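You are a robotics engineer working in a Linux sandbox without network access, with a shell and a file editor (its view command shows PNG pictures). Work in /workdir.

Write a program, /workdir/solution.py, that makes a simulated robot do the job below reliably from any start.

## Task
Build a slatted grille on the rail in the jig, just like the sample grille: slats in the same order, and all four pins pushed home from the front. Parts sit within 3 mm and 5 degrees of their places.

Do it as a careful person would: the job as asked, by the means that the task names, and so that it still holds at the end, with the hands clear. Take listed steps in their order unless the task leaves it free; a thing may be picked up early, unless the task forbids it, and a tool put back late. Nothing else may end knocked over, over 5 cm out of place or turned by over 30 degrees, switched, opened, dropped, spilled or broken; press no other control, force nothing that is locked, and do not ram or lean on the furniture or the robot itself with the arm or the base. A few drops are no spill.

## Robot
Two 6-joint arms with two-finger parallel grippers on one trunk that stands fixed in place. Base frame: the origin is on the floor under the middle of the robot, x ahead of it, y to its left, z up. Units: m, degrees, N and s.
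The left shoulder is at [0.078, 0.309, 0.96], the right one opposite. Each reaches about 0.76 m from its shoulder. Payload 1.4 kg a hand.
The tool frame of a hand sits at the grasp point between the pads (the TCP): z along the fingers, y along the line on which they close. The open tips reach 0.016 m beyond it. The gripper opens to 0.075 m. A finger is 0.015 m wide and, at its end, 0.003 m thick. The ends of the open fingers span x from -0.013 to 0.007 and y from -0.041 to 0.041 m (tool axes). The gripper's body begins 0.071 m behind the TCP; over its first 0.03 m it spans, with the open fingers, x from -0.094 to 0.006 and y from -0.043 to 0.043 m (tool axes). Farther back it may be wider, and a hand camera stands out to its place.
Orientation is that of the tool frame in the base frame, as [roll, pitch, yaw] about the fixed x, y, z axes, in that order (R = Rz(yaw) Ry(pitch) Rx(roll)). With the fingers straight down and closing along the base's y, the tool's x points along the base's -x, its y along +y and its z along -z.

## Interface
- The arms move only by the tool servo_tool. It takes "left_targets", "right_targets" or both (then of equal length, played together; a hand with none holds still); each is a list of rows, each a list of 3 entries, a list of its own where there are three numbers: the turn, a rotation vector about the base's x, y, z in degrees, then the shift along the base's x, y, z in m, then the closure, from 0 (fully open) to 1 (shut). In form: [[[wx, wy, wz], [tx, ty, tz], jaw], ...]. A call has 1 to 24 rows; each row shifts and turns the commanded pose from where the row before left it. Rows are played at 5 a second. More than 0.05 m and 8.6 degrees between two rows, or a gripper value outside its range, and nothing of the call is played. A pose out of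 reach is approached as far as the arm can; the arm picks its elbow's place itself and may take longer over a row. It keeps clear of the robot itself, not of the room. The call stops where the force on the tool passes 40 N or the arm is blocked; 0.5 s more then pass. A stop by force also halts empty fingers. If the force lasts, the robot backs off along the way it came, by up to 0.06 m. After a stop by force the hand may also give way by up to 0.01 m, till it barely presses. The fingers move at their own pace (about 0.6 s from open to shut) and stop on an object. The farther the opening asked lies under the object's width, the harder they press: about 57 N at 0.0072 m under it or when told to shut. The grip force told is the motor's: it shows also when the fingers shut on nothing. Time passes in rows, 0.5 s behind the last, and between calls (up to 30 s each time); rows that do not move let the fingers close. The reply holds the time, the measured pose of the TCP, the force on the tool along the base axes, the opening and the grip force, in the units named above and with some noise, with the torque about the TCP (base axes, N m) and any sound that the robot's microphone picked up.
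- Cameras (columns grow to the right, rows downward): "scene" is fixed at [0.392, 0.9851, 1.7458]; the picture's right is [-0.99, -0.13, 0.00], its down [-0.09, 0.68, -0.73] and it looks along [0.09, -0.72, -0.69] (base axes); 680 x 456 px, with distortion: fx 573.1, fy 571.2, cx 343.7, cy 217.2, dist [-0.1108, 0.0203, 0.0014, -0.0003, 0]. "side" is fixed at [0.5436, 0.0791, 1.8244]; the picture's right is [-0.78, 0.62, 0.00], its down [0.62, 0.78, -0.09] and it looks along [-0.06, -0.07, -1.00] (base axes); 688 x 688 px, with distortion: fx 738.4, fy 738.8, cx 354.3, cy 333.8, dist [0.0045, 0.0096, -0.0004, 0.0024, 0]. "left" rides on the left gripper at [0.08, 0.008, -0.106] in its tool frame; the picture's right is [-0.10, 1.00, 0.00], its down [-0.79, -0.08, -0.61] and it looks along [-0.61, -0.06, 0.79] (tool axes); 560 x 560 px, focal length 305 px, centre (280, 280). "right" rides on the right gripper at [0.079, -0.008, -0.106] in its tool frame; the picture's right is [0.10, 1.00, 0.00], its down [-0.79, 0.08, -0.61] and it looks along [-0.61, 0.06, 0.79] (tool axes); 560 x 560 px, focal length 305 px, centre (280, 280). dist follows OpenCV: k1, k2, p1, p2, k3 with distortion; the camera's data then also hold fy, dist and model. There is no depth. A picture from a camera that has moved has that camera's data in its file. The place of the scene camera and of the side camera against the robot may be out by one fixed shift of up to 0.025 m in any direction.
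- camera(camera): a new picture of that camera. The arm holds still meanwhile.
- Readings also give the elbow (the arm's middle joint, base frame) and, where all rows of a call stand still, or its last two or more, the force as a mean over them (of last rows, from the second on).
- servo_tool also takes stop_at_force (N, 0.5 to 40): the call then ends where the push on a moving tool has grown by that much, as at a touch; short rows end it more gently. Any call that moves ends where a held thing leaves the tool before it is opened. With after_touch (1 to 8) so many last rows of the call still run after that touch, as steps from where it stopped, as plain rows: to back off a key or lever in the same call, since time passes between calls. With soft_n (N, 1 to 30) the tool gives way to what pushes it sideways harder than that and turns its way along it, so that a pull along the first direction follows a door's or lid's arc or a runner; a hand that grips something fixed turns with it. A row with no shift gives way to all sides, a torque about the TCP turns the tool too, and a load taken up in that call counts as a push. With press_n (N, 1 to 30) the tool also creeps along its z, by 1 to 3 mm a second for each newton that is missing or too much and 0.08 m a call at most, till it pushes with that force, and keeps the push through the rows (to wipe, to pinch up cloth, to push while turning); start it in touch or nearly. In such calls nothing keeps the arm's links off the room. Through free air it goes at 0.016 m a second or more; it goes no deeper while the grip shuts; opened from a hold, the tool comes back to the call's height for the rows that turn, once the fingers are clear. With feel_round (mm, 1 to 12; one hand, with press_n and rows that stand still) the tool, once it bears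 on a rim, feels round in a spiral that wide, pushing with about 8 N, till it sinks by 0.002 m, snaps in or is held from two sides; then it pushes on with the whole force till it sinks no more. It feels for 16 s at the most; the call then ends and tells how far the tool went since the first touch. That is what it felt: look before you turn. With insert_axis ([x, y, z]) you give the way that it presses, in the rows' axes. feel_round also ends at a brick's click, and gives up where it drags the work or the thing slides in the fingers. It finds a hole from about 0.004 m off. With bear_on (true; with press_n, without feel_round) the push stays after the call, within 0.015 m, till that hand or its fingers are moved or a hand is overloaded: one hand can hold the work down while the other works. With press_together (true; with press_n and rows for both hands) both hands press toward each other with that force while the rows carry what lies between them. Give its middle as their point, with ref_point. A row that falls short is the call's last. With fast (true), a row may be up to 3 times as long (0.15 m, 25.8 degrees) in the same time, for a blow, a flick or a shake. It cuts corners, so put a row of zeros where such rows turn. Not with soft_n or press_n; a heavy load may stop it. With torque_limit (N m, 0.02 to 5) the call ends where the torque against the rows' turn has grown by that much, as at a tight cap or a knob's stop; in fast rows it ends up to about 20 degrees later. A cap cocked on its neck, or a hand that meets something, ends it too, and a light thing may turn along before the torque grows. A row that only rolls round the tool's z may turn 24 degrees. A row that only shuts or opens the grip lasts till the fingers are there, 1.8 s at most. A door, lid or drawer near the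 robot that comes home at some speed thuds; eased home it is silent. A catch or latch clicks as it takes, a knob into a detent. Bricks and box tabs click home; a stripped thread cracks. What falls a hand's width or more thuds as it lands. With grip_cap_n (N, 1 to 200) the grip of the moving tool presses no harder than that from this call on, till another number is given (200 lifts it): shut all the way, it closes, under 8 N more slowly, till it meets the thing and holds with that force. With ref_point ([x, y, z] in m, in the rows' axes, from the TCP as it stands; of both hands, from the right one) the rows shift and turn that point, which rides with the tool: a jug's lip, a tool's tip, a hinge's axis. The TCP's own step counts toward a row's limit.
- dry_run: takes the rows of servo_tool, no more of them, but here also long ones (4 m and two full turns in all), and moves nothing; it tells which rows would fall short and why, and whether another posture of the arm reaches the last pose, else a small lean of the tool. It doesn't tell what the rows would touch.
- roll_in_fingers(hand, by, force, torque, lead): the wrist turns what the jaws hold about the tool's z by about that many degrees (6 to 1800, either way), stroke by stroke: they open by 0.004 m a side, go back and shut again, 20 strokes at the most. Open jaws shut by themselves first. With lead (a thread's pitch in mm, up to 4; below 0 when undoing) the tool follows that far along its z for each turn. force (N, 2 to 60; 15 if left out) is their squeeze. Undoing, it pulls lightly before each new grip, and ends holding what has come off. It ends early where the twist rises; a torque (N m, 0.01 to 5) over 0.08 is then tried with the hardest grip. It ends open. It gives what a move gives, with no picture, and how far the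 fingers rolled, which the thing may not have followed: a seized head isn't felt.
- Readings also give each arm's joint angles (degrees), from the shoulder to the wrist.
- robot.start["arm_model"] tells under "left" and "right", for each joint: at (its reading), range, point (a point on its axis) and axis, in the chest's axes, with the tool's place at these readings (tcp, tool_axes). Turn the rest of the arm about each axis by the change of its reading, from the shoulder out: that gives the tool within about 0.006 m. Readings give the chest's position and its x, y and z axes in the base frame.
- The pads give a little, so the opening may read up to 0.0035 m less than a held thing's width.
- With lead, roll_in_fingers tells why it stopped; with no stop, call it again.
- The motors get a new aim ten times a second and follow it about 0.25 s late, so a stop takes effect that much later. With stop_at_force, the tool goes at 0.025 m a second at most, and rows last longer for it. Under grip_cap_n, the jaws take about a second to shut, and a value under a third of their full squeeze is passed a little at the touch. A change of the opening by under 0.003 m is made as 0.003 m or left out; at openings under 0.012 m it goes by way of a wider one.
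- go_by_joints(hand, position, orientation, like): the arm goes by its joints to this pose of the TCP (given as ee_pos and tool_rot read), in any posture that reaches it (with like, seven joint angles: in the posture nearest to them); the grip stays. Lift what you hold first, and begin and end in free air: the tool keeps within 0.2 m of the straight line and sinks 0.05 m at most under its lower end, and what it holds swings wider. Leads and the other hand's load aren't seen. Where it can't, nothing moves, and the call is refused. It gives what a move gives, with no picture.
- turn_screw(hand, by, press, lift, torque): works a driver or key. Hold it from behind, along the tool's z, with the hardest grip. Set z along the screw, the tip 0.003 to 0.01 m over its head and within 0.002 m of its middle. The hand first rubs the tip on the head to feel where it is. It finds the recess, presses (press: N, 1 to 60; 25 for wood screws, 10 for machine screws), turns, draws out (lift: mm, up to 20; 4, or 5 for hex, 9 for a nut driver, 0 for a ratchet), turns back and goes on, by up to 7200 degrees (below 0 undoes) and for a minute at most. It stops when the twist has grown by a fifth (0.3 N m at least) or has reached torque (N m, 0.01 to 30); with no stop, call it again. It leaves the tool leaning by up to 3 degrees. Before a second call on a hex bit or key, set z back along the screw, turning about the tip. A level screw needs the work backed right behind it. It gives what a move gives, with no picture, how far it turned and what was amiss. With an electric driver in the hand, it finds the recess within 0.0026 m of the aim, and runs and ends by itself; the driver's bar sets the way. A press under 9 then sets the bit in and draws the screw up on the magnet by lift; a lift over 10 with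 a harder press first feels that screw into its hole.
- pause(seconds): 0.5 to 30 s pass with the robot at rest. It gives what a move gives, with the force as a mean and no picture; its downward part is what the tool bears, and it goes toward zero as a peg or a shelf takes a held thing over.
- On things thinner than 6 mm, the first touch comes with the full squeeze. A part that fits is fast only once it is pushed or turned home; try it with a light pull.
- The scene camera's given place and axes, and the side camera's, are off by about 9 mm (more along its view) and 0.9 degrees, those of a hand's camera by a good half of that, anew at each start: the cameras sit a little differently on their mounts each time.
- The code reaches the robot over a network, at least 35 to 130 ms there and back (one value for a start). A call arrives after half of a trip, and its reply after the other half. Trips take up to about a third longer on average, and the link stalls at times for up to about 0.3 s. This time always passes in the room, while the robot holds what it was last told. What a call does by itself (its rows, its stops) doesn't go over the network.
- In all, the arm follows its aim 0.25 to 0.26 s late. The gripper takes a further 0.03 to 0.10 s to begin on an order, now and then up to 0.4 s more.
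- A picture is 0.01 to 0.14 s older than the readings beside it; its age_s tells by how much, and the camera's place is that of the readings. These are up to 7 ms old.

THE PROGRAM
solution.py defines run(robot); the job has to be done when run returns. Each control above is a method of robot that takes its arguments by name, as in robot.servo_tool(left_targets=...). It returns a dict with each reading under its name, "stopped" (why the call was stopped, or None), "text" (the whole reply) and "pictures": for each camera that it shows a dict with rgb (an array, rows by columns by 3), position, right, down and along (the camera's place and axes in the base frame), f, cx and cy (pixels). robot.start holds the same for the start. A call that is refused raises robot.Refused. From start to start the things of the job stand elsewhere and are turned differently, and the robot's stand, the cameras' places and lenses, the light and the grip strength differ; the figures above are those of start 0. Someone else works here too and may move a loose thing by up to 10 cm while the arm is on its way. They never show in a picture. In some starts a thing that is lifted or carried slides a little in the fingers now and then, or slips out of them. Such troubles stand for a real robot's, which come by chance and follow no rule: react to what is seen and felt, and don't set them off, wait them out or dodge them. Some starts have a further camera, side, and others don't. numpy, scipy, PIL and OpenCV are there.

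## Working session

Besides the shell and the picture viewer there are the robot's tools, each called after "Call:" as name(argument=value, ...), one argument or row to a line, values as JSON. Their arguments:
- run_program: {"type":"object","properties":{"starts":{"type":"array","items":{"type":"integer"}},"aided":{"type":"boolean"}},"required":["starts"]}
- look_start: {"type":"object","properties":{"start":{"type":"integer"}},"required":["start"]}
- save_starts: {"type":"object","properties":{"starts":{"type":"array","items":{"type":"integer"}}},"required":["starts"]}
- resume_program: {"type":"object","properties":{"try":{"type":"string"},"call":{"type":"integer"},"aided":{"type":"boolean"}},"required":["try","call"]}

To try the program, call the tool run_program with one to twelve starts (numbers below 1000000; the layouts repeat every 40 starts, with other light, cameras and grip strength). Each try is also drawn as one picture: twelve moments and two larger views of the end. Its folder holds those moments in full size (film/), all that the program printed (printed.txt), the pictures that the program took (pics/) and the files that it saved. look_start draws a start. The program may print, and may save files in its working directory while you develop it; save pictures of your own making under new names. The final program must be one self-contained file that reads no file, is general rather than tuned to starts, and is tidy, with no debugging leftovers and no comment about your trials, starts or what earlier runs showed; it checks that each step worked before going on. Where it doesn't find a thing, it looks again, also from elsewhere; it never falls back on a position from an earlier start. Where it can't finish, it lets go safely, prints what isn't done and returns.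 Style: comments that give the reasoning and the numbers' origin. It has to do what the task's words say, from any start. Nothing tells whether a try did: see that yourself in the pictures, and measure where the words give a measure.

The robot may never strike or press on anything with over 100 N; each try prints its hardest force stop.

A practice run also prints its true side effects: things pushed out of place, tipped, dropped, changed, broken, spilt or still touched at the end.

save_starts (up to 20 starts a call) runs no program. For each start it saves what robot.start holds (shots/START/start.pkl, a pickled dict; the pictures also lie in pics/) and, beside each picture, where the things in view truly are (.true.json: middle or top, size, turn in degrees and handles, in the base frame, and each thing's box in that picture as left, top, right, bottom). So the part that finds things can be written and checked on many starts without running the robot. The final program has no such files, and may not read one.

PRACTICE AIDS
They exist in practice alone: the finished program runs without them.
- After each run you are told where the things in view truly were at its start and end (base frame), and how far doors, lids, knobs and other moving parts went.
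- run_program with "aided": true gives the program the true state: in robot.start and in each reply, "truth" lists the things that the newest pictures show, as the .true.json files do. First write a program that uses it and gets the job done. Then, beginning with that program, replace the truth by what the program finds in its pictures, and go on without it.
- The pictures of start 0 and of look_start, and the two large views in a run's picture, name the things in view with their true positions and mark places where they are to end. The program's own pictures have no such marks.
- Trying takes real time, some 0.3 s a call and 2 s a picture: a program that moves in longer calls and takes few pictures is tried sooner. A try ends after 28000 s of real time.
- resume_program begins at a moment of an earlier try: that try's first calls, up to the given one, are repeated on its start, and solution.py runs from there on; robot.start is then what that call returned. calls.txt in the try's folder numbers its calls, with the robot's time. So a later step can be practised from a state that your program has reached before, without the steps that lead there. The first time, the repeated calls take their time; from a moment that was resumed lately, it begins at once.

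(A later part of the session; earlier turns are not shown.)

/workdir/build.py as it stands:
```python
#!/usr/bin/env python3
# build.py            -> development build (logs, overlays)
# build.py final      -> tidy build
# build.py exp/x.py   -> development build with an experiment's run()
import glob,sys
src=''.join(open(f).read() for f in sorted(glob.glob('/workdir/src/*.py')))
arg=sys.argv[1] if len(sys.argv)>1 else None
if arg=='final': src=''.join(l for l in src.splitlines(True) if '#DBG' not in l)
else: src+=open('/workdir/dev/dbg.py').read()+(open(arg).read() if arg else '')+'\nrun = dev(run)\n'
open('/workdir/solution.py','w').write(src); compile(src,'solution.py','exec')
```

```bash
cd /workdir && ./build.py && wc -l src/*.py && ./sm 035 && ./lg 035_start10 160 | head -120
```

```text
    16 src/00_head.py
   101 src/10_geom.py
    97 src/20_shape.py
   111 src/25_parts.py
   256 src/30_arm.py
   210 src/40_vision.py
   226 src/50_belief.py
   198 src/55_find.py
   108 src/60_space.py
   318 src/70_cell.py
   188 src/75_survey.py
   444 src/80_grasp.py
   476 src/85_build.py
  2749 total
035_start0 <51 stile LOST travel>play>play>lose> <60 no way to pick up stile bring>fetch>take_up>draw_near> <60 no way to pick up stile bring>fetch>take_up>draw_near> <60 no way to pick up stile bring>fetch>take_up>draw_near> <60 no way to pick up stile bring>fetch>take_up>draw_near> <60 no way to pick up stile bring>fetch>take_up>draw_near> <60 no way to pick up stile bring>fetch>take_up>draw_near> <60 no way to pick up stile bring>fetch>take_up>draw_near> | [60] real 201 cpu 47 MB 284 began 08:42
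035_start10 <49 stile LOST travel>play>play>lose> <143 right arm was stopped on its way add>set_stile>bring>travel> <144 right arm was stopped on its way persist>back_out>put_down>travel> <146 right arm was stopped on its way add>set_stile>bring>travel> <148 stile LOST travel>play>play>lose> <150 right arm was stopped on its way find_again>search>view>travel> st:1 <310 stile LOST travel>play>play>lose> <324 stile LOST travel>play>play>lose> st:1 wh:1,3 <429 stile LOST advance>undisturbed>proud>lose> st:2 wh:1,1 be:1,8 wa:1,1 to:1,1 | [707] real 1787 cpu 397 MB 692 began 08:42
035_start12 <61 right hand met something add>set_stile>seek>settle> st:1 <124 stile can't be made out in fingers add>set_stile>bring>check_hold> <134 stile can't be made out in fingers add>set_stile>bring>check_hold> st:1 wh:1,1 <236 stile LOST advance>undisturbed>proud>lose> st:1 wh:1,1 be:1,1 wa:1,1 <444 top rail LOST travel>play>play>lose> <458 top rail LOST travel>play>play>lose> to:1,1 | [497] real 1136 cpu 188 MB 305 began 08:42
035_start13 st:1 <81 stile LOST travel>play>play>lose> <86 no way to pick up stile bring>fetch>take_up>draw_near> <86 no way to pick up stile bring>fetch>take_up>draw_near> <86 no way to pick up stile bring>fetch>take_up>draw_near> <86 no way to pick up stile bring>fetch>take_up>draw_near> <86 no way to pick up stile bring>fetch>take_up>draw_near> <86 no way to pick up stile bring>fetch>take_up>draw_near> <86 no way to pick up stile bring>fetch>take_up>draw_near> | [86] real 265 cpu 51 MB 343 began 08:42
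035_start2 <56 right arm was stopped on its way take_up>pick>hover_over>travel> st:1 <95 stile LOST travel>play>play>lose> <111 stile LOST travel>play>play>lose> st:1 <152 stile LOST advance>undisturbed>proud>lose> <284 stile LOST add>see_home>proud>lose> <415 stile LOST add>see_home>proud>lose> <545 stile LOST add>see_home>proud>lose> <680 stile LOST add>see_home>proud>lose> <811 stile LOST add>see_home>proud>lose> <821 right arm was stopped on its way find_again>search>view>travel> <954 stile LOST add>see_home>proud>lose> | [954] real 2405 cpu 891 MB 757 began 08:42
035_start21 <69 stile LOST travel>play>play>lose> <82 stile LOST travel>play>play>lose> <213 stile LOST add>see_home>proud>lose> <343 stile LOST add>see_home>proud>lose> <472 stile LOST add>see_home>proud>lose> <601 stile LOST add>see_home>proud>lose> <735 stile LOST add>see_home>proud>lose> <869 stile LOST add>see_home>proud>lose> | [869] real 2170 cpu 785 MB 744 began 08:42
035_start30 <44 stile LOST travel>play>play>lose> st:1 <87 stile LOST travel>play>play>lose> <104 no way to pick up stile bring>fetch>take_up>draw_near> <104 no way to pick up stile bring>fetch>take_up>draw_near> <104 no way to pick up stile bring>fetch>take_up>draw_near> <104 no way to pick up stile bring>fetch>take_up>draw_near> <104 no way to pick up stile bring>fetch>take_up>draw_near> <104 no way to pick up stile bring>fetch>take_up>draw_near> <104 no way to pick up stile bring>fetch>take_up>draw_near> | [104] real 306 cpu 62 MB 293 began 08:42
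035_start33 st:1 st:1 wh:1,1 <181 stile LOST advance>undisturbed>proud>lose> <219 right hand met something fetch>take_up>pick>settle> <223 right hand met something fetch>take_up>pick>settle> <227 right hand met something fetch>take_up>pick>settle> <231 right hand met something fetch>take_up>pick>settle> <235 right hand met something fetch>take_up>pick>settle> <239 right hand met something fetch>take_up>pick>settle> <243 right hand met something fetch>take_up>pick>settle> | [243] real 566 cpu 105 MB 290 began 08:42
035_start6 st:1 <87 stile LOST travel>play>play>lose> <101 stile LOST travel>play>play>lose> st:1 wh:1,1 <201 stile LOST advance>undisturbed>proud>lose> <223 white slat LOST travel>play>play>lose> st:1 wh:1,2 be:1,1 <422 walnut slat didn't go in advance>add>set_slat>seek> wa:10,2,1 <465 top rail LOST travel>play>play>lose> <468 right arm was stopped on its way find_again>search>view>travel> <472 no way to pick up top rail bring>fetch>take_up>draw_near> <472 no way to pick up top rail bring>fetch>take_up>draw_near> <472 no way to pick up top rail bring>fetch>take_up>draw_near> <472 no way to pick up top rail bring>fetch>take_up>draw_near> <472 no way to pick up top rail bring>fetch>take_up>draw_near> to:D,1,2 | [541] real 1216 cpu 198 MB 342 began 08:42
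035_start9 <45 stile LOST travel>play>play>lose> <62 stile LOST fetch>take_up>pick>lose> <66 no way to pick up stile bring>fetch>take_up>draw_near> <66 no way to pick up stile bring>fetch>take_up>draw_near> <66 no way to pick up stile bring>fetch>take_up>draw_near> <66 no way to pick up stile bring>fetch>take_up>draw_near> <66 no way to pick up stile bring>fetch>take_up>draw_near> <66 no way to pick up stile bring>fetch>take_up>draw_near> | [66] real 299 cpu 91 MB 386 began 08:42
[16] sample [3, 1, 4, 1, 3, 1, 3, 1, 4, 1, 3] 0.57995075
[18] sample [3, 1, 4, 1, 3, 1, 3, 1, 4, 1, 3] 0.55471855
[35] PICK stile right 1.0 [  5.8  -1.4   0.  -73.3 -62.6  62.6] [ 48. -38.  70.  64.  -4. -39.]
[46] HELD right 0 0.4
[47] SABOTAGE drop stile [-13.  41. 210.]
[49] TROUBLE the stile is not where it was travel>play>play>lose
[131] PICK stile right 1.1 [  5.8 -11.4   0.  -73.3 -62.6  62.6] [ 40. -48.  91.  50.  -7. -77.]
[139] HELD right 0 0.6
[140] SABOTAGE drop stile [ -4.  49. 248.]
[142]   still held
[143] TROUBLE the right arm was stopped on its way add>set_stile>bring>travel
[144] TROUBLE the right arm was stopped on its way persist>back_out>put_down>travel
[145] HELD right 0 0.6
[146] TROUBLE the right arm was stopped on its way add>set_stile>bring>travel
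[148] TROUBLE the stile is not where it was travel>play>play>lose
[150] TROUBLE the right arm was stopped on its way find_again>search>view>travel
[216]   SURPRISE 0.85 [0.93]
[258] PICK stile right 0.7 [  5.1 -45.    0.   69.3 -69.3 -69.3] [ 32. -57.  98.  24. -13.  57.]
[265] PASS 7.4 [ 0.47 -0.11  0.93] [0.2 0.4 0.9] [ 1.  -0.3  0. ] 23 [  4. -51.  75.  65.  71. -77.] [-28. -42.  82. -47. -61. -20.]
[277] HELD left 0 0.8
[281]   SURPRISE 0.86 [0.94]
[286]   AIM [-0.9 -1.8  5.7] [-0.9 -1.8  5.7]
[287]   PECK 0 [0. 0. 0.] [0. 0. 0.] [-1.5  0.8 -7.3]
[290]   SEEN [-0.1  0.7 -6.1] [-0.1  0.7 -6.1]
[292]   SINK 1 [[-0.3, 0.7, 0.2]]
[298]   PROUD stile 0.9 [[0.1, -0.3, 0.5]]
[298] SET stile
[298] PICK stile left 6.3 [ -5.8 -31.4   0.   64.8  75.9  75.9] [-57. -43.  81.  47.  18. 108.]
[306] HELD left 0 2.2
[308] SABOTAGE drop stile [-91.  51. 148.]
[310] TROUBLE the stile is not where it was travel>play>play>lose
[314] PICK stile right 1.1 [-6.5 48.1  0.  77.6 54.3 54.3] [ 23. -48.  85.  41.  19. -56.]
[320] PASS 7.6 [ 0.44 -0.14  0.89] [ 0.2 -0.  -1. ] [1.  0.2 0. ] 9 [ -3. -53.  86.  63.  71.  72.] [-37. -44.  90. -36. -48.  15.]
[322] SABOTAGE drop stile [-104.  -60.  152.]
[324] TROUBLE the stile is not where it was travel>play>play>lose
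[328] PICK stile right 0.9 [  5.8   1.4   0.   73.3 -62.6 -62.6] [ 49. -39.  72.  59.  -7. -78.]
[335] HELD right 0 0.3
[344]   AIM [-1.6 -0.3  5.1] [-1.6 -0.3  5.1]
[345]   PECK 0 [0. 0. 0.] [0. 0. 0.] [-1.6  0.3 -4.9]
[348]   SEEN [-0.5 -0.1 -3.9] [-0.5 -0.1 -3.9]
[350]   SINK 1 [[-0.4, 0.9, 0.8]]
[356]   PROUD stile 0.89 [[-0.6, 0.4, 0.4]]
[356] SET stile
[356] PICK white slat right 0.7 [   0.1   45.    12.9  127.3 -127.3    0. ] [  7. -65. 115.  40.   1. -82.]
[362] PASS 4.7 [ 0.41 -0.08  0.84] [ 0.7 -0.4  0.6] [1.  0.2 0. ] -1 [ 18. -77. 124. -12.  18.  37.] [-35. -54.  95.  -1. -35. -18.]
[374] HELD left -1 1.0
[379]   confirm white slat 0.7 0.83 [-1.9  2.1  0.7 -0.5  0.4 -1.6]
[385]   AIM [-0.4  4.3  5.3] [-0.8  4.5  6. ]
[386]   PECK 0 [0. 0. 0.] [0. 0. 0.] [ -2.1   3.1 -30.3]
[389]   confirm white slat 0.71 0.88 [-1.1  0.2  0.   0.1 -0.  -1.5]
[389]   SEEN [  0.4   0.7 -11.3] [  0.3   1.3 -10.8]
[392]   PECK 0 [0. 0. 0.] [0. 0. 0.] [0.2 0.2 0.6]
[395]   SEEN [3.2 0.7 1. ] [3.3 0.1 0.6]
[395]    pivot [-0.4  0.3  0.8]
[396]   PECK 1 [-0.  0.  0.] [-1.7 -0.1  0. ] [-1.  -1.2 -0.1]
[399]   SEEN [-1.2 -0.1  0.9] [-1.9 -0.6  0.5]
[399]    pivot [ 0.6  0.1 -0.2]
[400]   PECK 2 [ 0.1 -0.7  0. ] [-0.7  0.3  0. ] [ -1.9  -0.7 -14.7]
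[403]   SEEN [  0.2   0.5 -13. ] [ -0.1  -0.5 -12.9]
[403]    pivot [-0.7 -0.6 -9.5]
[406]   SINK 1 [[0.3, -0.2, 1.2], [0.5, -0.2, 1.4]]
[412]   PROUD white slat 0.96 [[0.1, 0.1, 0.1], [0.4, 0.1, -0.5]]
[412] SET white slat
[424] SABOTAGE pull -1 0.0
[425] DOUBT stile 0
[427]   confirm stile 0.08 0.08 [-0.1 -0.8 -0.2  1.   0.1 -0.4]
[427]   PROUD stile 0.08 [[0.0, 0.0, 1.0]]
[429]   confirm stile 0.08 0.07 [ 0.4  2.6  3.2 -0.5  2.4 -0.9]
[429]   PROUD stile 0.08 [[0.0, 0.0, 1.0]]
[429] TROUBLE the stile is not where it was advance>undisturbed>proud>lose
[433] UNSTACK white slat right
[450] PICK stile right 1.3 [-5.8 18.6 -0.  64.8 75.9 75.9] [ 18. -49.  91.  54.   7.  39.]
[456] HELD right 0 0.7
[465]   AIM [-1.4  0.3  6.1] [-1.4  0.3  6.1]
[466]   PECK 0 [0. 0. 0.] [0. 0. 0.] [-1.5  0.2 -3. ]
[469]   SEEN [-0.7 -0.1 -1.7] [-0.7 -0.1 -1.7]
[470]   PECK 1 [-0.  0.  0.] [0.4 0.  0. ] [-1.8  0.2 -5. ]
[473]   SEEN [-0.9 -0.4 -4.2] [-0.9 -0.4 -4.2]
[475]   SINK 1 [[-0.7, 0.0, 0.1]]
[481]   PROUD stile 0.9 [[-1.0, 0.1, -0.0]]
[481] SET stile
[481] PICK white slat right 0.8 [  0.   46.6   8.5 122.  122.  -10.7] [ 32. -48.  87.  44.   8. -37.]
[488] PASS 4.6 [ 0.44 -0.1   0.83] [-0.9 -0.3 -0.2] [ 1.  -0.2  0. ] -11 [ 11. -62. 101.  30.  42.  -0.] [-37. -50.  93.  -8. -11. -62.]
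[502] HELD left -1 1.3
[512]   AIM [-1.5  4.6  6.4] [-1.2  4.5  7. ]
[513]   PECK 0 [0. 0. 0.] [0. 0. 0.] [ -1.1   2.9 -31.7]
[516]   SEEN [ -0.9   0.4 -17.2] [ -0.2   1.1 -17.1]
[519]   PECK 0 [0. 0. 0.] [0. 0. 0.] [ -0.7   1.  -16.2]
[522]   SEEN [  0.3   1.3 -12.9] [  0.2   0.3 -12.8]
[522]    pivot [-0.3 -0.2 -8.8]
[525]   SINK 1 [[-0.7, -0.1, 0.6], [-0.6, -0.1, 1.8]]
[531]   PROUD white slat 0.92 [[-0.1, 0.2, 0.2], [0.2, 0.2, -0.5]]
[531] SET white slat
[531] PICK beech slat left 0.8 [ -0.  -45.    9.  127.3 127.3  -0. ] [-33. -54.  96.  51.  -1.  55.]
[538] PASS 10.5 [ 0.43 -0.12  0.89] [-0.3 -0.7 -0.6] [ 1.  -0.3  0. ] 15 [-55. -60.  91.   7.  46. -76.] [ -1. -46.  86.  69.  65.  94.]
[551] HELD right -1 4.0
[561]   AIM [-0.1  4.6  5.8] [2.  3.  6.1]
[562]   PECK 0 [0. 0. 0.] [0. 0. 0.] [-0.7  0.9 -2.2]
[565]   SEEN [-3.1  1.7 -2.2] [-1.2  0.9 -2.7]
[568]   PECK 0 [0. 0. 0.] [0. 0. 0.] [-1.1  2.4 19.4]
[571]   SEEN [-1.7 -2.4 45.5] [-3.1 -2.6 45.4]
[571]    pivot [ 0.4  0.7 31.8]
[572]   PECK 1 [-0.  0.  0.] [1.5 1.3 0. ] [ 0.5  2.2 24.5]
[575]   SEEN [ 0.6 -4.8 52.6] [-0.3 -4.9 52.8]
[575]    pivot [ 1.6  1.3 31.4]
[576]   PECK 2 [ 0.1 -0.7  0. ] [1.7 3.8 0. ] [ 1.   3.4 23.2]
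[579]   SEEN [ 1.3 -4.4 51.4] [ 1.1 -4.3 51.4]
[579]    pivot [ 1.8  1.1 31.3]
[580]   PECK 3 [0.5 0.6 0. ] [1.1 4.  0. ] [ 1.6  4.4 21.5]
[583]   SEEN [ 1.4 -3.5 50. ] [ 1.1 -3.6 50.1]
[583]    pivot [ 1.9  0.9 31.2]
[584]   PECK 4 [-1.  -0.2  0. ] [0.8 4.  0. ] [-0.3  3.8 23.6]
[587]   SEEN [-0.  -4.3 51.4] [-0.6 -4.4 51.6]
[587]    pivot [ 1.7  1.1 31.5]
[588]   PECK 5 [ 0.9 -0.6  0. ] [0.6 4.  0. ] [ 1.5  3.2 23.5]
[591]   SEEN [ 0.9 -4.5 51.5] [ 0.8 -4.3 51.6]
[591]    pivot [ 1.8  1.1 31.5]
[592]   PECK 6 [-0.3  1.3  0. ] [0.6 4.  0. ] [-0.2  4.7 23.7]
[595]   SEEN [ 0.5 -4.2 52.4] [ 0.4 -4.1 52.5]
[595]    pivot [ 1.4  1.4 31.6]
```

```bash
cd /workdir && cat src/70_cell.py && sed -n 136,155p runs/035_start10/calls.txt | cut -c1-400
```

```text
# ----------------------------------------------------------------------------
# The robot at its bench: moving and looking
# ----------------------------------------------------------------------------

class Trouble(Exception):
    """A step didn't work as it should have."""


class Stuck(Trouble):
    """A trouble that trying again won't mend."""


class Cell:
    """The two arms and what they know of the things on the bench."""

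    ROWS = 24                # a call's limit
    ROW = (0.04, 8 * DEG)    # a little under a row's limits
    SHAKE = np.array([1, 1, -1, 1, -1, 1])  # the joints' shares in a shake
    AJAR = 6 * MM            # nearly shut, the fingers hide least
    EMPTY = 2.5 * MM         # a slat, the thinnest part, reads about 5 mm
    ROOM = 7 * DEG           # kept from the joints' ends, for corrections

    def __init__(self, robot):
        self.robot, self.belief = robot, Belief()
        self.random = np.random.default_rng(0)
        self.arms = [Arm(name, robot.start, self.belief) for name in ("left", "right")]
        self.fixtures = [Body(kind, self.belief) for kind in (JIG, SAMPLE, RACK, RACK, BLOCK)]
        self.jig, self.sample, *self.racks, self.block = self.fixtures
        slats = [SLATS[material] for material, count in SLAT_COUNT.items() for _ in range(count)]
        self.parts = [Body(kind, self.belief) for kind in [STILE, STILE, RAIL] + slats + [PIN] * 4]
        # The plate that carries the arms, and until the bench is surveyed, all that may stand on it.
        self.plate = Shape().bulk((-300, 130), 520, (0, 880), ROBOT).done()
        self.unknown = Shape().bulk((420, 1200), 900, (0, 1050), ANY).bulk((0, 420), 900, (0, 950), ANY).done()
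        self.front = 0.0

    def other(self, arm):
        return self.arms[arm is self.arms[0]]

    def bodies(self):
        return [body for body in self.fixtures + self.parts if body.known]

    def ghosts(self):
        """Till a lost stile is found, it may be standing in its mortise."""
        return [(part.shape, self.jig.place() @ part.home) for part in self.parts
                if part.kind is STILE and part.home is not None and not part.known]

    def space(self, arm, alone=False, without=()):
        """What the arm must not touch; alone leaves out the other arm and what that holds."""
        other = self.other(arm)
        scene = [(body.shape, body.place()) for body in self.bodies()
                 if body is not arm.held and body not in without and not (alone and body is other.held)]
        scene += [(self.plate, np.eye(4)), (self.unknown, np.eye(4)), *self.ghosts()]
        return Space(scene + ([] if alone else other.shapes(other.q, other.width)))

    # --- moving

    def lose(self, part):
        for arm in self.arms:
            if arm.held is part:
                arm.held = None
        part.put(part.place(), doubt(0, 0)).known = part.built = False
        raise Trouble(f"the {part.kind.name} is not where it was")

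    def play(self, arm, postures):
        """Plays one row for each posture. Tells whether all were played without a stop."""
        commands = [arm.command]
        for q in np.clip(postures, arm.low + DEG, arm.high - DEG):
            twist = twist_between(commands[-1], arm.as_read(q)).reshape(2, 3)
            count = int((np.linalg.norm(twist, axis=1) / self.ROW).max() / 1.05) + 1
            commands += list(between(commands[-1], arm.as_read(q), np.arange(1, count + 1) / count))
        rows = [[(rotvec(b[:3, :3] @ a[:3, :3].T) / DEG).tolist(), (b - a)[:3, 3].tolist(),
                 1 - float(arm.opening / FULL_OPENING)] for a, b in zip(commands, commands[1:])]
        for first in range(0, len(rows), self.ROWS):
            reply = self.robot.servo_tool(**{arm.name + "_targets": rows[first:first + self.ROWS]})
            arm.command = commands[min(first + self.ROWS, len(rows))]
            for each in self.arms:
                each.take(reply)
            log_move(reply, arm, len(rows[first:first + self.ROWS]))  #DBG
            if reply["stopped"] or "out of reach" in reply["text"]:
                arm.command = arm.read_pose(reply)  # later rows start from where the arm got to
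                arm.droop = arm.lean = np.zeros(6)
            for each in self.arms:
                if each.held and each.width < self.EMPTY:
                    self.lose(each.held)
            if reply["stopped"]:
                return False
        return True

    def paced(self, arm, path, pace=1.0):
        """Postures along a path, from the commanded one on, each a row's length from the last."""
        path = [arm.angles(arm.command), *path]
        fine = np.vstack([np.linspace(a, b, int(stride(a, b) / (5 * MM)) + 2) for a, b in zip(path, path[1:])])
        tools = [arm.as_read(q) for q in fine]
        steps = np.array([twist_between(a, b) for a, b in zip(tools, tools[1:])]).reshape(-1, 2, 3)
        rows = np.r_[0, np.cumsum((np.linalg.norm(steps, axis=2) / self.ROW).max(1))] / pace
        # Shorter rows at both ends, so that the arm starts and stops gently.
        speeds = np.r_[0.5, np.ones(max(0, math.ceil(rows[-1] - 1.25))), 0.5, 0.25]
        marks = np.cumsum(speeds) / speeds.sum() * rows[-1]
        return list(np.transpose([np.interp(marks, rows, angles) for angles in fine.T]))

    def travel(self, arm, goal, ask=True):
        """Takes the arm to a posture, round all that is known; the other arm may be asked to make way."""
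        ask = ask and not self.other(arm).held
        for attempt in range(1 + ask):
            space = self.space(arm)
            free = arm.clearance(space, goal, 3 * MM) > min(
                2 * MM, arm.clearance(self.space(arm, alone=True), goal, 3 * MM) - MM)
            path = Route(arm, space, arm.q, goal, self.front, self.random).find() if free else None
            if path:
                arm.droop = arm.lean = np.zeros(6)
                played, read = self.play(arm, self.paced(arm, path[1:])), arm.as_read(arm.q)
                if not played or apart(read, arm.command) > 0.025:
                    arm.command = read
                    raise Trouble(f"the {arm.name} arm was stopped on its way")
                # Rows are relative, so small shortfalls add up; an empty hand at rest shows by how much.
                arm.command = between(arm.command, read, [0 if arm.held else 0.3])[0]
                return
            if attempt < ask:
                self.park(self.other(arm))
        checkpoint(self, ("noway", arm.name, goal.round(4).tolist()))  #DBG
        raise Trouble(f"no free way for the {arm.name} arm")

    def park(self, arm):
        if stride(arm.q, arm.parked) > 0.03:
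            self.travel(arm, arm.parked, ask=False)

    def make_way(self, arm, postures, width=None):
        """Parks the other arm if it is near any of these postures."""
        other = self.other(arm)
        space = Space(other.shapes(other.q, other.width))
        if any(space.clearance(arm.shapes(q, FULL_OPENING), 0.03, bench=0) < 0.03 for q in postures):
            self.park(other)

    def slide(self, arm, tools, shake=0.0, leans=None):
        """Plays true poses of the tool, one a row, each with a lean; without, the last lean fades.
        A joint sticks until its command is some 0.3 degrees off; shaking the commands (degrees,
        for each row) lets it creep to their mean."""
        postures, rows = arm.solve(np.array(tools)), np.arange(len(tools))
        if arm.room(postures).min() < -self.ROOM:  # by less, a joint at its end only bends the way a little
            raise Trouble(f"out of the {arm.name} arm's reach")
        swing = np.multiply(shake, DEG) * (-1) ** rows
        swing[-1] = 0
        if leans is None:
            leans = np.outer(ramp(rows + 1, min(len(rows), 6), 0), arm.lean)
        arm.lean = leans[-1]
        return self.play(arm, postures - arm.droop + leans + np.outer(swing, self.SHAKE))

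    def glide(self, arm, tool, step=8 * MM, shake=0.0):
        """Takes the tool straight to a pose, by a step a row."""
        start = arm.aim()
        count = math.ceil(apart(start, tool) / step + 0.01)
        return self.slide(arm, between(start, tool, np.arange(1, count + 1) / count), shake)

    def settle(self, arm, tool, shake=0.8):
        """Glides to a pose and stays there while a shake dies away. The droop that shows then is
        taken up in further rounds, but never so much of it that the hand could press hard."""
        before = arm.aim()
        for attempt in range(4):
            start = arm.aim()
            count = math.ceil(apart(start, tool) / (6 * MM) + 0.01)
            tools = between(start, tool, np.minimum(np.arange(1, count + 9) / count, 1))
            self.slide(arm, tools, np.r_[np.zeros(count), np.linspace(shake, 0.1, 8)])
            log("  settle", (arm.place() - tool)[:3, 3].round(4) / MM)  #DBG
            off = norm((arm.place() - tool)[:3, 3])
            if apart(arm.place(), tool) < 2 * MM or off > 12 * MM or attempt == 3:
                break
            arm.droop = np.clip(arm.droop + 0.6 * (arm.q - arm.solve(tool)), -1.3 * DEG, 1.3 * DEG)
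        if off > 5 * MM:
            self.glide(arm, before)
            raise Trouble(f"the {arm.name} hand met something")

    def grip(self, arm, opening):
        arm.opening = min(opening, FULL_OPENING)
        self.play(arm, [arm.angles(arm.command)])

    # --- looking

    def shoot(self, arm):
        data = self.robot.camera(camera=arm.name)["pictures"][arm.name]
        arm.take_picture(data)
        shot, other = Shot(data, arm), self.other(arm)
        back = inv(shot.place())
        robot = arm.shapes(arm.q, arm.width)[:3] + other.shapes(other.q, other.width)
        shot.robot = [(shape, back @ T) for shape, T in robot]
        shot.raw = data["rgb"]  #DBG
        return self.freeze(shot)

    def freeze(self, shot, without=()):
        """Fixes the shot's camera, and lets all that is known hide what is looked for in it."""
        shot.frozen = shot.place()
        shot.scenery = shot.robot
        shot.scenery = shot.scene([body for body in self.bodies() if body not in without])
        return shot

    def learn(self, shot, guesses=()):
        """Updates the belief from a new shot. Things that aren't where they should be are left
        out, and shot.agreement tells which those are."""
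        shot.frozen, shot.agreement, shot.seen = None, {}, {}
        things, amiss = [Finger(shot.arm, side) for side in (1, -1)] + self.bodies(), []
        if not shot.arm.sighted:
            self.sight_fingers(shot, things[:2])
        guesses = self.get_bearings(shot, things, dict(guesses))
        while things:
            shot.scenery = shot.robot[2:]
            shot.scenery = shot.scene(amiss)
            fit = Fit(self.belief, [shot], things, {key: guesses[key] for key in guesses if key in things})
            shot.agreement.update(fit.agreement)
            shot.seen.update(fit.seen)
            wrong = [thing for thing in things if fit.seen[thing] > 0 and fit.agreement[thing] < 0.4]
            if not wrong:
                fit.keep()
                break
            fit.undo()
            amiss += wrong
            things = [thing for thing in things if thing not in wrong]
        for body in self.bodies():
            body.agreement += (shot.seen[body] > 3) * (shot.agreement[body] - body.agreement) / 2
        log_shot(self, shot, fit)  #DBG
        return self.freeze(shot)

    def sight_fingers(self, shot, fingers):
        """A camera may sit a centimetre off its place, too far for one fit; so several start
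        from places round it."""
        arm, usual = shot.arm, shot.arm.state
        shot.scenery = []

        def agreement(shift):
            arm.state = usual.copy()
            arm.state[Arm.MOUNT, :3] += np.multiply(shift, MM)
            fit = Fit(self.belief, [shot], fingers)
            fit.undo()
            return min(fit.agreement.values()) - 0.003 * norm(shift)

        arm.sighted = agreement(max(itertools.product((0, -6, 6), (0, -6, 6), (0, -9, 9)), key=agreement)) > 0.8
        if not arm.sighted:
            arm.state = usual

    def get_bearings(self, shot, things, guesses):
        """In a posture unlike the earlier ones, the arm may be too far out for a fit, and farther
        than the belief allows. Then errors are drawn from a widened belief, and fits start from those
        that suit the fixtures' outlines best. Gives the guesses that the best fit started from."""
        def agreement(start):
            fit = Fit(self.belief, [shot], things, start)
            fit.undo()
            return fit.overall(things[2:])

        shot.scenery, cov = shot.robot[2:], self.belief.cov.copy()
        plain, starts = agreement(guesses), [guesses]
        if plain > 0.88:
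            return guesses
        self.belief.loosen(shot.arm.index[Arm.WANDER], np.diag(Arm.SURPRISE ** 2))
        marks = [body for body in self.fixtures if body.known and body not in guesses]
        if marks and plain < 0.8:
            errors = self.random.multivariate_normal(np.zeros(len(cov)), 1.5 * self.belief.cov, 3000)
            tries = {}
            for body, link, (_, T) in zip(marks, shot.links(marks, len(cov)), shot.scene(marks)):
                tries[body] = poses(-errors @ link[:3].T, -errors @ link[3:].T) @ T
            scan = Scan([shot])
            scores = sum(scan.outlined(body.kind.rough, shot.place() @ tries[body], 8 * MM) for body in marks)
            starts += [{body: tries[body][i] for body in marks} | guesses for i in np.argsort(-scores)[:4]]
        scores = [agreement(start) for start in starts]
        if max(scores) > plain + 0.04:
            log("  SURPRISE", round(plain, 2), np.round(scores, 2))  #DBG
            return starts[np.argmax(scores)]
        self.belief.cov = cov
        return guesses

    def look(self, arm):
        return self.learn(self.shoot(arm))

    def viewpoints(self, arm, points, distance, toward, leeway):
        """Postures from which the camera has the points in its picture, with their costs: for
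        straying from the distance and from the direction toward the camera, and for the way there."""
        count = 30000
        turns = Rotation.random(count, self.random).as_rotvec()
        # The half of the picture that the fingers leave free, in focal lengths.
        aim = unit(np.c_[self.random.uniform((-0.55, -0.65), (0.55, 0.0), (count, 2)), np.ones(count)])
        far = self.random.uniform(0, 1, count) ** 2
        cameras = poses(points.mean(0), turns)
        sight = np.einsum("hij,hj->hi", cameras[:, :3, :3], aim)
        cameras[:, :3, 3] -= sight * (distance * (1 + far))[:, None]
        cost = (np.arccos(np.clip(-sight @ unit(toward), -1, 1)) / (leeway * DEG)) ** 2 + 4 * far
        cameras, cost = cameras[cost < 12], cost[cost < 12]
        q = arm.solve(cameras @ inv(arm.lens()))
        seen = carried(np.linalg.inv(cameras), points)
        good = (arm.room(q) > 1.5 * self.ROOM) & np.all(np.abs(seen[..., :2]) < 0.85 * seen[..., 2:], (1, 2))
        return zip((cost + 1.5 * stride(q, arm.q))[good], itertools.repeat(arm), q[good])

    def view(self, points, distance, toward=Z, leeway=30, arms=None, of=(), busy=()):
        """Brings a free hand's camera to where it has a clear view of the points, which belong
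        to the bodies named in of. It keeps clear of the other arm's busy postures, and sees past the
        middle one of them. Gives the camera's arm."""
        points = np.reshape(points, (-1, 3))
        arms = arms or [arm for arm in self.arms if not arm.held]
        options = [option for arm in arms for option in self.viewpoints(arm, points, distance, toward, leeway)]
        spaces = {arm: self.space(arm) for arm in arms}
        taken = Space([shape for q in busy for shape in self.other(arms[0]).shapes(q, FULL_OPENING)])
        scene = [(body.shape, body.place()) for body in self.bodies() if body not in of]
        best = (np.inf, None, None)
        for cost, arm, q in sorted(options, key=lambda option: option[0]):
            if cost < best[0] and arm.clearance(spaces[arm], q, Route.MARGIN) >= Route.MARGIN \
                    and taken.clearance(arm.shapes(q, self.AJAR), 0.04, bench=0) >= 0.04:
                other, back = self.other(arm), inv(arm.place(q) @ arm.lens())
                working = busy[(len(busy) - 1) // 2] if len(busy) else other.q
                shapes = scene + arm.shapes(q, self.AJAR)[:3] + other.shapes(working, other.width)
                seen = at(back, points)
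                depth = cast(Pinhole(), [(shape, back @ T) for shape, T in shapes], Pinhole().project(seen))[0]
                hidden = np.mean(depth < seen[:, 2] - 5 * MM)
                best = min(best, (cost + 12 * hidden, arm, q), key=lambda option: option[0])
        _, arm, q = best
        if arm is None:
            raise Trouble("no place to look from")
        log("view", arm.name, "cost", round(best[0], 1))  #DBG
        arm.opening = self.AJAR
        self.travel(arm, q)
        return arm
136 349.1 s servo_tool
137 350.1 s servo_tool
138 352.1 s servo_tool
139 352.2 s camera
140 358.1 s servo_tool
141 359.9 s servo_tool
142 361.1 s servo_tool
143 362.9 s servo_tool
144 367.8 s servo_tool
145 368.9 s servo_tool
146 372.8 s servo_tool
147 375.1 s servo_tool
148 379.4 s servo_tool
149 381.4 s servo_tool
150 383.9 s servo_tool
151 386.0 s servo_tool
152 386.1 s camera
153 392.4 s servo_tool
154 392.5 s camera
155 400.3 s servo_tool
```

```bash
cd /workdir && ./rg 035_start10 138 151 330; cat exp/sab.py | head -70
```

```text
[138] mv r 7 t=352 err [-1.8 -0.6 -3.7] F [4.1, 3.2, -4.4] w 25.4 53.8 
[139] pic r cam [ 0.5 -0.9 -0.3 0.1 0. 0.1] ji:0.99 st:1.00 st:0.79 besl:0.96 besl:0.97
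[139] HELD right 0 0.6
[140] mv r 18 t=358 err [-0.4 -0.2 0.5] F [3.3, 2.9, 0.7] w 25.4 54.0 
[140] SABOTAGE drop stile [ -4. 49. 248.]
[141] mv r 4 t=360 err [-0. 0.5 1.7] F [0.8, 0.6, 0.4] w 60.4 0.1 
[142] mv r 1 t=361 err [ 0.2 -0. 1.5] F [-1.1, -0.5, 0.3] w 24.6 53.5 
[142] still held
[143] mv r 6 t=363 err [ 3.9 0.8 24.3] F [-4.1, -3.3, 2.2] w 24.6 54.3 
[143] TROUBLE the right arm was stopped on its way add>set_stile>bring>travel
[143] CHECKPOINT trouble
[144] mv r 15 t=368 err [239.8 -8.4 113. ] F [1.3, 0.1, 0.7] w 25.0 53.1 stopped in row 15 (right hand): the arm was blocked (hand on something outside); the commanded pose is now the measured one ['stops so far: 1', 'stopped in row 15 (right hand): the arm was blocked (hand on something outside); the commanded pose is now the m
[144] TROUBLE the right arm was stopped on its way persist>back_out>put_down>travel
[144] CHECKPOINT trouble
[145] mv r 3 t=369 err [-5.9 1.1 -4.9] F [5.7, 1.2, 0.1] w 24.8 53.8 ['stops so far: 1']
[145] HELD right 0 0.6
[146] mv r 12 t=373 err [-21.7 5.2 22.4] F [4.8, 1.6, 9.1] w 23.6 53.9 ['stops so far: 1']
[146] TROUBLE the right arm was stopped on its way add>set_stile>bring>travel
[146] CHECKPOINT trouble
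[147] mv r 9 t=375 err [-10.6 4.3 -42.9] F [2.0, 1.5, -1.0] w 23.6 54.0 ['stops so far: 1']
[148] mv r 16 t=379 err [113. 37. 45.7] F [-5.6, 4.3, -5.1] w 0.0 37.9 stopped in row 15 (right hand): the force on the tool passed its limit at 146 N (the readings are from after the stop); the commanded pose is now the measured one ['stops so far: 2, the hardest at 146 N', 'stopped in row 15 (right hand): the force on the tool
[148] TROUBLE the stile is not where it was travel>play>play>lose
[148] CHECKPOINT trouble
[149] mv r 7 t=381 err [ 29.8 -17.6 13.2] F [4.3, -0.6, -0.7] w 0.0 37.8 ['stops so far: 2, the hardest at 146 N']
[149] view right cost 2.4
[150] mv r 9 t=384 err [ 31.5 -16.8 12.1] F [-2.6, -2.5, -4.7] w 6.0 0.0 ['stops so far: 2, the hardest at 146 N']
[150] TROUBLE the right arm was stopped on its way find_again>search>view>travel
[150] CHECKPOINT trouble
[150] view right cost 2.0
[151] mv r 7 t=386 err [ 0.4 -1.3 3.2] F [2.5, 2.3, 1.4] w 6.0 0.1 ['stops so far: 2, the hardest at 146 N']

# ---- sabotage: drops stiles and the rail on their way, and pulls a stile out once slats are in
class Sab(Job):
    left = 0
    def play(self, arm, postures):
        import sys
        if arm.held and arm.held.kind in (STILE, RAIL) and not self.other(arm).held and self.left and sys._getframe(1).f_code.co_name == 'travel' and self.dice.random() < 0.6:
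            n = self.dice.integers(1, len(postures) + 1); self.left -= 1
            Job.play(self, arm, postures[:n]); log('SABOTAGE drop', arm.held.kind.name, (at(inv(self.jig.place()), arm.held.place()[:3, 3]) / MM).round())
            arm.opening = 60 * MM; Job.play(self, arm, [postures[n - 1]] * 4); arm.opening = 0
            Job.play(self, arm, [postures[n - 1]]); log('  still held'); postures = postures[n - 1:]
        return Job.play(self, arm, postures)
    def pull(self):
        side = self.dice.choice([1, -1]); part = [p for p in self.parts if p.kind is STILE and p.home[1, 3] * side > 0][0]
        _, arm, grasp, st, _ = self.fittings(part, {0: [part.home, moved(part.home, Z * 30)]}, self.arms)[0]
        tool = self.jig.place() @ st[0] @ grasp.tool; arm.opening = 42 * MM
        self.park(self.other(arm)); self.travel(arm, arm.solve(moved(tool, -40 * X))); self.look(arm); self.settle(arm, tool); self.grip(arm, 0)
        self.glide(arm, moved(tool, 28 * Z), 2 * MM, 0.4); self.glide(arm, moved(tool, 75 * Z), 4 * MM, 0.3); self.glide(arm, moved(tool, (-45, 0, 75))); self.glide(arm, moved(tool, (-45, 0, 10)))
        self.grip(arm, 70 * MM); self.glide(arm, moved(tool, (-90, 0, 110))); self.grip(arm, 0); log('SABOTAGE pull', side, arm.width)
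        self.park(arm); part.agreement = 0
    def assemble(self, order):
        self.dice = np.random.default_rng(int(abs(self.robot.start['left_ee_pos'][0] * 1e4 + self.robot.start['pictures']['left']['rgb'].sum())))
        stacks = RAIL_TOP + np.cumsum([0] + [SLAT_WIDTH[material] for material in order])
        steps = [(STILE, stile_place(side), self.set_stile) for side in (1, -1)]
        steps += [(SLATS[material], slat_place(SLATS[material], 1, stack, stack), self.set_slat) for material, stack in zip(order, stacks)][:3]
        steps += [(RAIL, rail_place(1, STILE_TOP, STILE_TOP), self.set_rail)]
        when = self.dice.choice([3, 3, 4])
        for done in range(len(steps)):
            self.left = 2 * (steps[done][0] in (STILE, RAIL))
            if done == when:
                try: self.pull()
                except Trouble as t: log('pull failed', t)
            try: self.persist(self.advance, steps[:done + 1])
            except Trouble as t: print('FAILED at', done, t); return
        print('all recovered')
def main(robot): Sab(robot).build()
run = main
```

```bash
cd /workdir && cat dev/lib.py | head -80; ls runs/035_start10/ | head -40; cat src/60_space.py
```

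```text
import glob,types,numpy as np,cv2,pickle,os,sys
def source(): return ''.join(open(f).read() for f in sorted(glob.glob('/workdir/src/*.py')))+open('/workdir/dev/dbg.py').read()
_p=f'/tmp/sol_dev.py'; open(_p,'w').write(source())
S=types.ModuleType('S'); sys.modules['S']=S; exec(compile(source(),_p,'exec'),S.__dict__)
def tile(ims,cols,out='/workdir/dev/a.png'):
    ims=list(ims)
    while len(ims)%cols: ims.append(np.zeros_like(ims[0]))
    cv2.imwrite(out,np.vstack([np.hstack(ims[i:i+cols]) for i in range(0,len(ims),cols)]))
class Done(Exception): pass
class Replay:
    "hands out a run's pictures in order, whatever is asked"
    Refused=RuntimeError
    def __init__(s,run):
        s.dir='/workdir/runs/'+run; s.start,s.rec=pickle.load(open(s.dir+'/rec.pkl','rb')); s.i=0
        F=sorted((f for f in glob.glob(s.dir+'/pics/*.png') if '/000_' not in f),key=lambda f:int(os.path.basename(f).split('_')[0])); s.files=dict(zip([r[0] for r in s.rec if r[1]=='camera'][::-1],F[::-1]))
        d='/tmp/rp/'+run; os.makedirs(d,exist_ok=True); os.chdir(d); S._LOG[0]=None
    def shots(s,c,first=0,last=10**9):
        for n,name,k,r in s.rec:
            if not first<n<=last: continue
            S.CALLS[0]=n
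            if name=='camera':
                cam=k['camera']; s.now={'pictures':{cam:dict(r['pictures'][cam],rgb=cv2.imread(s.files[n])[:,:,::-1])}}
                yield c.shoot(c.arms[cam=='right'])
            else: c.take(r)
    def camera(s,camera): return s.now
def wire(shot,scene,sc=3,col=(0,255,0)):
    im=cv2.resize(np.ascontiguousarray(np.asarray(shot.raw,np.uint8)[:,:,::-1]),None,fx=sc,fy=sc,interpolation=cv2.INTER_CUBIC)
    im=(255*(im/255.)**.7).astype(np.uint8)
    for sh,T in scene:
        for so in sh.solids:
            p=S.at(T,so.probes); p=p[p[:,2]>.02]
            for u in shot.project(p): cv2.circle(im,tuple(int(k) for k in np.clip(((u+.5)*sc-.5)*16,-1e6,1e6)),20,col,-1,cv2.LINE_AA,4)
    return im
def crop(im,u,h):
    im=np.pad(im,((h,h),(h,h),(0,0))); x,y=np.clip(np.int_(u),0,im.shape[0]-2*h); return im[y:y+2*h,x:x+2*h][::-1,::-1]
class Again(Replay):
    "hands out all of a run's replies in order"
    def next(s):
        if s.i>=len(s.rec): raise Done
        n,name,k,r=s.rec[s.i]; s.i+=1; S.CALLS[0]=n
        if name=='camera': cam=k['camera']; return {'pictures':{cam:dict(r['pictures'][cam],rgb=cv2.imread(s.files[n])[:,:,::-1])}}
        return r
    def camera(s,**k): return s.next()
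    def servo_tool(s,**k): return s.next()
def at_cp(run,n):
    class B: Refused=RuntimeError
    os.chdir('/tmp'); return S.resume(S.Job,B(),run,n)
calls.txt
cp143.pkl
cp144.pkl
cp146.pkl
cp148.pkl
cp150.pkl
cp298.pkl
cp310.pkl
cp324.pkl
cp35.pkl
cp356.pkl
cp412.pkl
cp429.pkl
cp481.pkl
cp49.pkl
cp531.pkl
cp608.pkl
cp660.pkl
cp707.pkl
film
film.png
o0001.jpg
o0002.jpg
o0004.jpg
o0006.jpg
o0008.jpg
o0010.jpg
o0012.jpg
o0014.jpg
o0016.jpg
o0018.jpg
o0020.jpg
o0022.jpg
o0024.jpg
o0026.jpg
o0028.jpg
o0030.jpg
o0032.jpg
o0035.jpg
o0039.jpg


# ----------------------------------------------------------------------------
# Free space and paths through it
# ----------------------------------------------------------------------------

class Space:
    """The bench and a scene of shapes to keep clear of."""

    def __init__(self, scene):
        self.solids = [(solid, inv(T)) for shape, T in scene for solid in shape.solids]
        corners = [at(T, solid.corners) for shape, T in scene for solid in shape.solids]
        self.low = np.reshape([points.min(0) for points in corners], (-1, 3))
        self.high = np.reshape([points.max(0) for points in corners], (-1, 3))

    def near(self, points, reach):
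        return np.flatnonzero(np.maximum(self.low - points.max(0), points.min(0) - self.high).max(1) < reach)

    def clearance(self, shapes, enough, bench=BENCH):
        """The least gap to the shapes, up to enough."""
        least = enough
        for shape, T in shapes:
            corners = at(T, shape.corners)
            least = min(least, corners[:, 2].min() - bench)
            for solid in shape.solids if len(self.near(corners, least)) else ():
                for i in self.near(at(T, solid.corners), least):
                    other, back = self.solids[i]
                    relative = back @ T
                    least = min(least, other.distance(solid.probes, relative),
                                solid.distance(other.probes, inv(relative)))
            if least < -5 * MM:
                break
        return least


class Route:
    """A path for one arm in joint space: straight if that is free, else by two random trees
    that grow toward each other (RRT-Connect), shortened afterwards."""

    MARGIN = 16 * MM  # the moving arm strays from its path by up to a centimetre

    def __init__(self, arm, space, start, goal, front, random):
        self.arm, self.space, self.front, self.random = arm, space, front, random
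        self.ends = [(q, self.gap(q)) for q in (start, goal)]
        self.growth = 0.08

    def gap(self, q):
        """What the hand holds also stays behind the bench's front, so that it can't fall to the floor."""
        arm = self.arm
        inside = (arm.place(q) @ arm.held.state)[0, 3] - self.front if arm.held else np.inf
        return arm.clearance(self.space, q, min(inside, 60 * MM))

    def spare(self, q):
        """Ends may lie closer to things than the margin; it grows with the way from them."""
        return self.gap(q) - min(self.MARGIN, *(gap - 2 * MM + self.growth * stride(q, end) for end, gap in self.ends))

    def advance(self, a, b):
        """The share of the straight way from a to b that is free."""
        done = share = 0.0
        while done < 1:
            spare = self.spare(a + share * (b - a))
            if spare < 0:
                break
            done, share = share, min(1.0, share + (spare + 8 * MM) / (stride(a, b) + 1e-9))
        return done

    def find(self):
        """The shorter of two paths, or None. Trees that don't meet soon seldom do, so they
        are begun afresh, with less margin near the ends."""
        (start, _), (goal, _) = self.ends
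        if self.advance(start, goal) == 1:
            return [start, goal]
        paths = itertools.islice(filter(None, (self.grow(start, goal) for _ in range(20))), 2)
        return min(map(self.shorten, paths), key=lambda path: stride(np.diff(path, axis=0), 0).sum(), default=None)

    def grow(self, start, goal):
        trees = [[[start]], [[goal]]]  # each a list of paths from its root
        for attempt in range(150):
            aim = start + ramp(self.random.random(), 0.2, 0.8) * (goal - start) + (0, -0.2, -0.1, 0, 0, 0) \
                + self.random.normal(size=6) * self.random.uniform(0.03, 0.2) / np.maximum(Arm.LEVERS, 0.3)
            aim = np.clip(aim, self.arm.low + 0.2, self.arm.high - 0.2)
            halves = []
            for tree in trees[::(-1) ** attempt]:
                path = min(tree, key=lambda path: stride(path[-1], aim))
                share = self.advance(path[-1], aim)
                aim = path[-1] + (share if share == 1 else 0.7 * share) * (aim - path[-1])
                halves.append(path + [aim])
                if stride(path[-1], aim) > 5 * MM:
                    tree.append(halves[-1])
            if share == 1:
                first, second = halves[::(-1) ** attempt]
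                return first + second[-2::-1]
        self.growth *= 0.8
        return None

    def shorten(self, path):
        for _ in range(30):
            marks = np.r_[0, np.cumsum(stride(np.diff(path, axis=0), 0))]
            cuts = np.sort(np.clip(self.random.uniform(-0.15, 1.15, 2), 0, 1)) * marks[-1]
            a, b = np.transpose([np.interp(cuts, marks, angles) for angles in np.transpose(path)])
            if np.any((marks > cuts[0]) & (marks < cuts[1])) and self.advance(a, b) == 1:
                path = [*np.compress(marks < cuts[0], path, 0), a, b, *np.compress(marks > cuts[1], path, 0)]
        return path


def stride(a, b):
    """The most that the hand moves between two postures."""
    return np.abs(a - b) @ Arm.LEVERS
```

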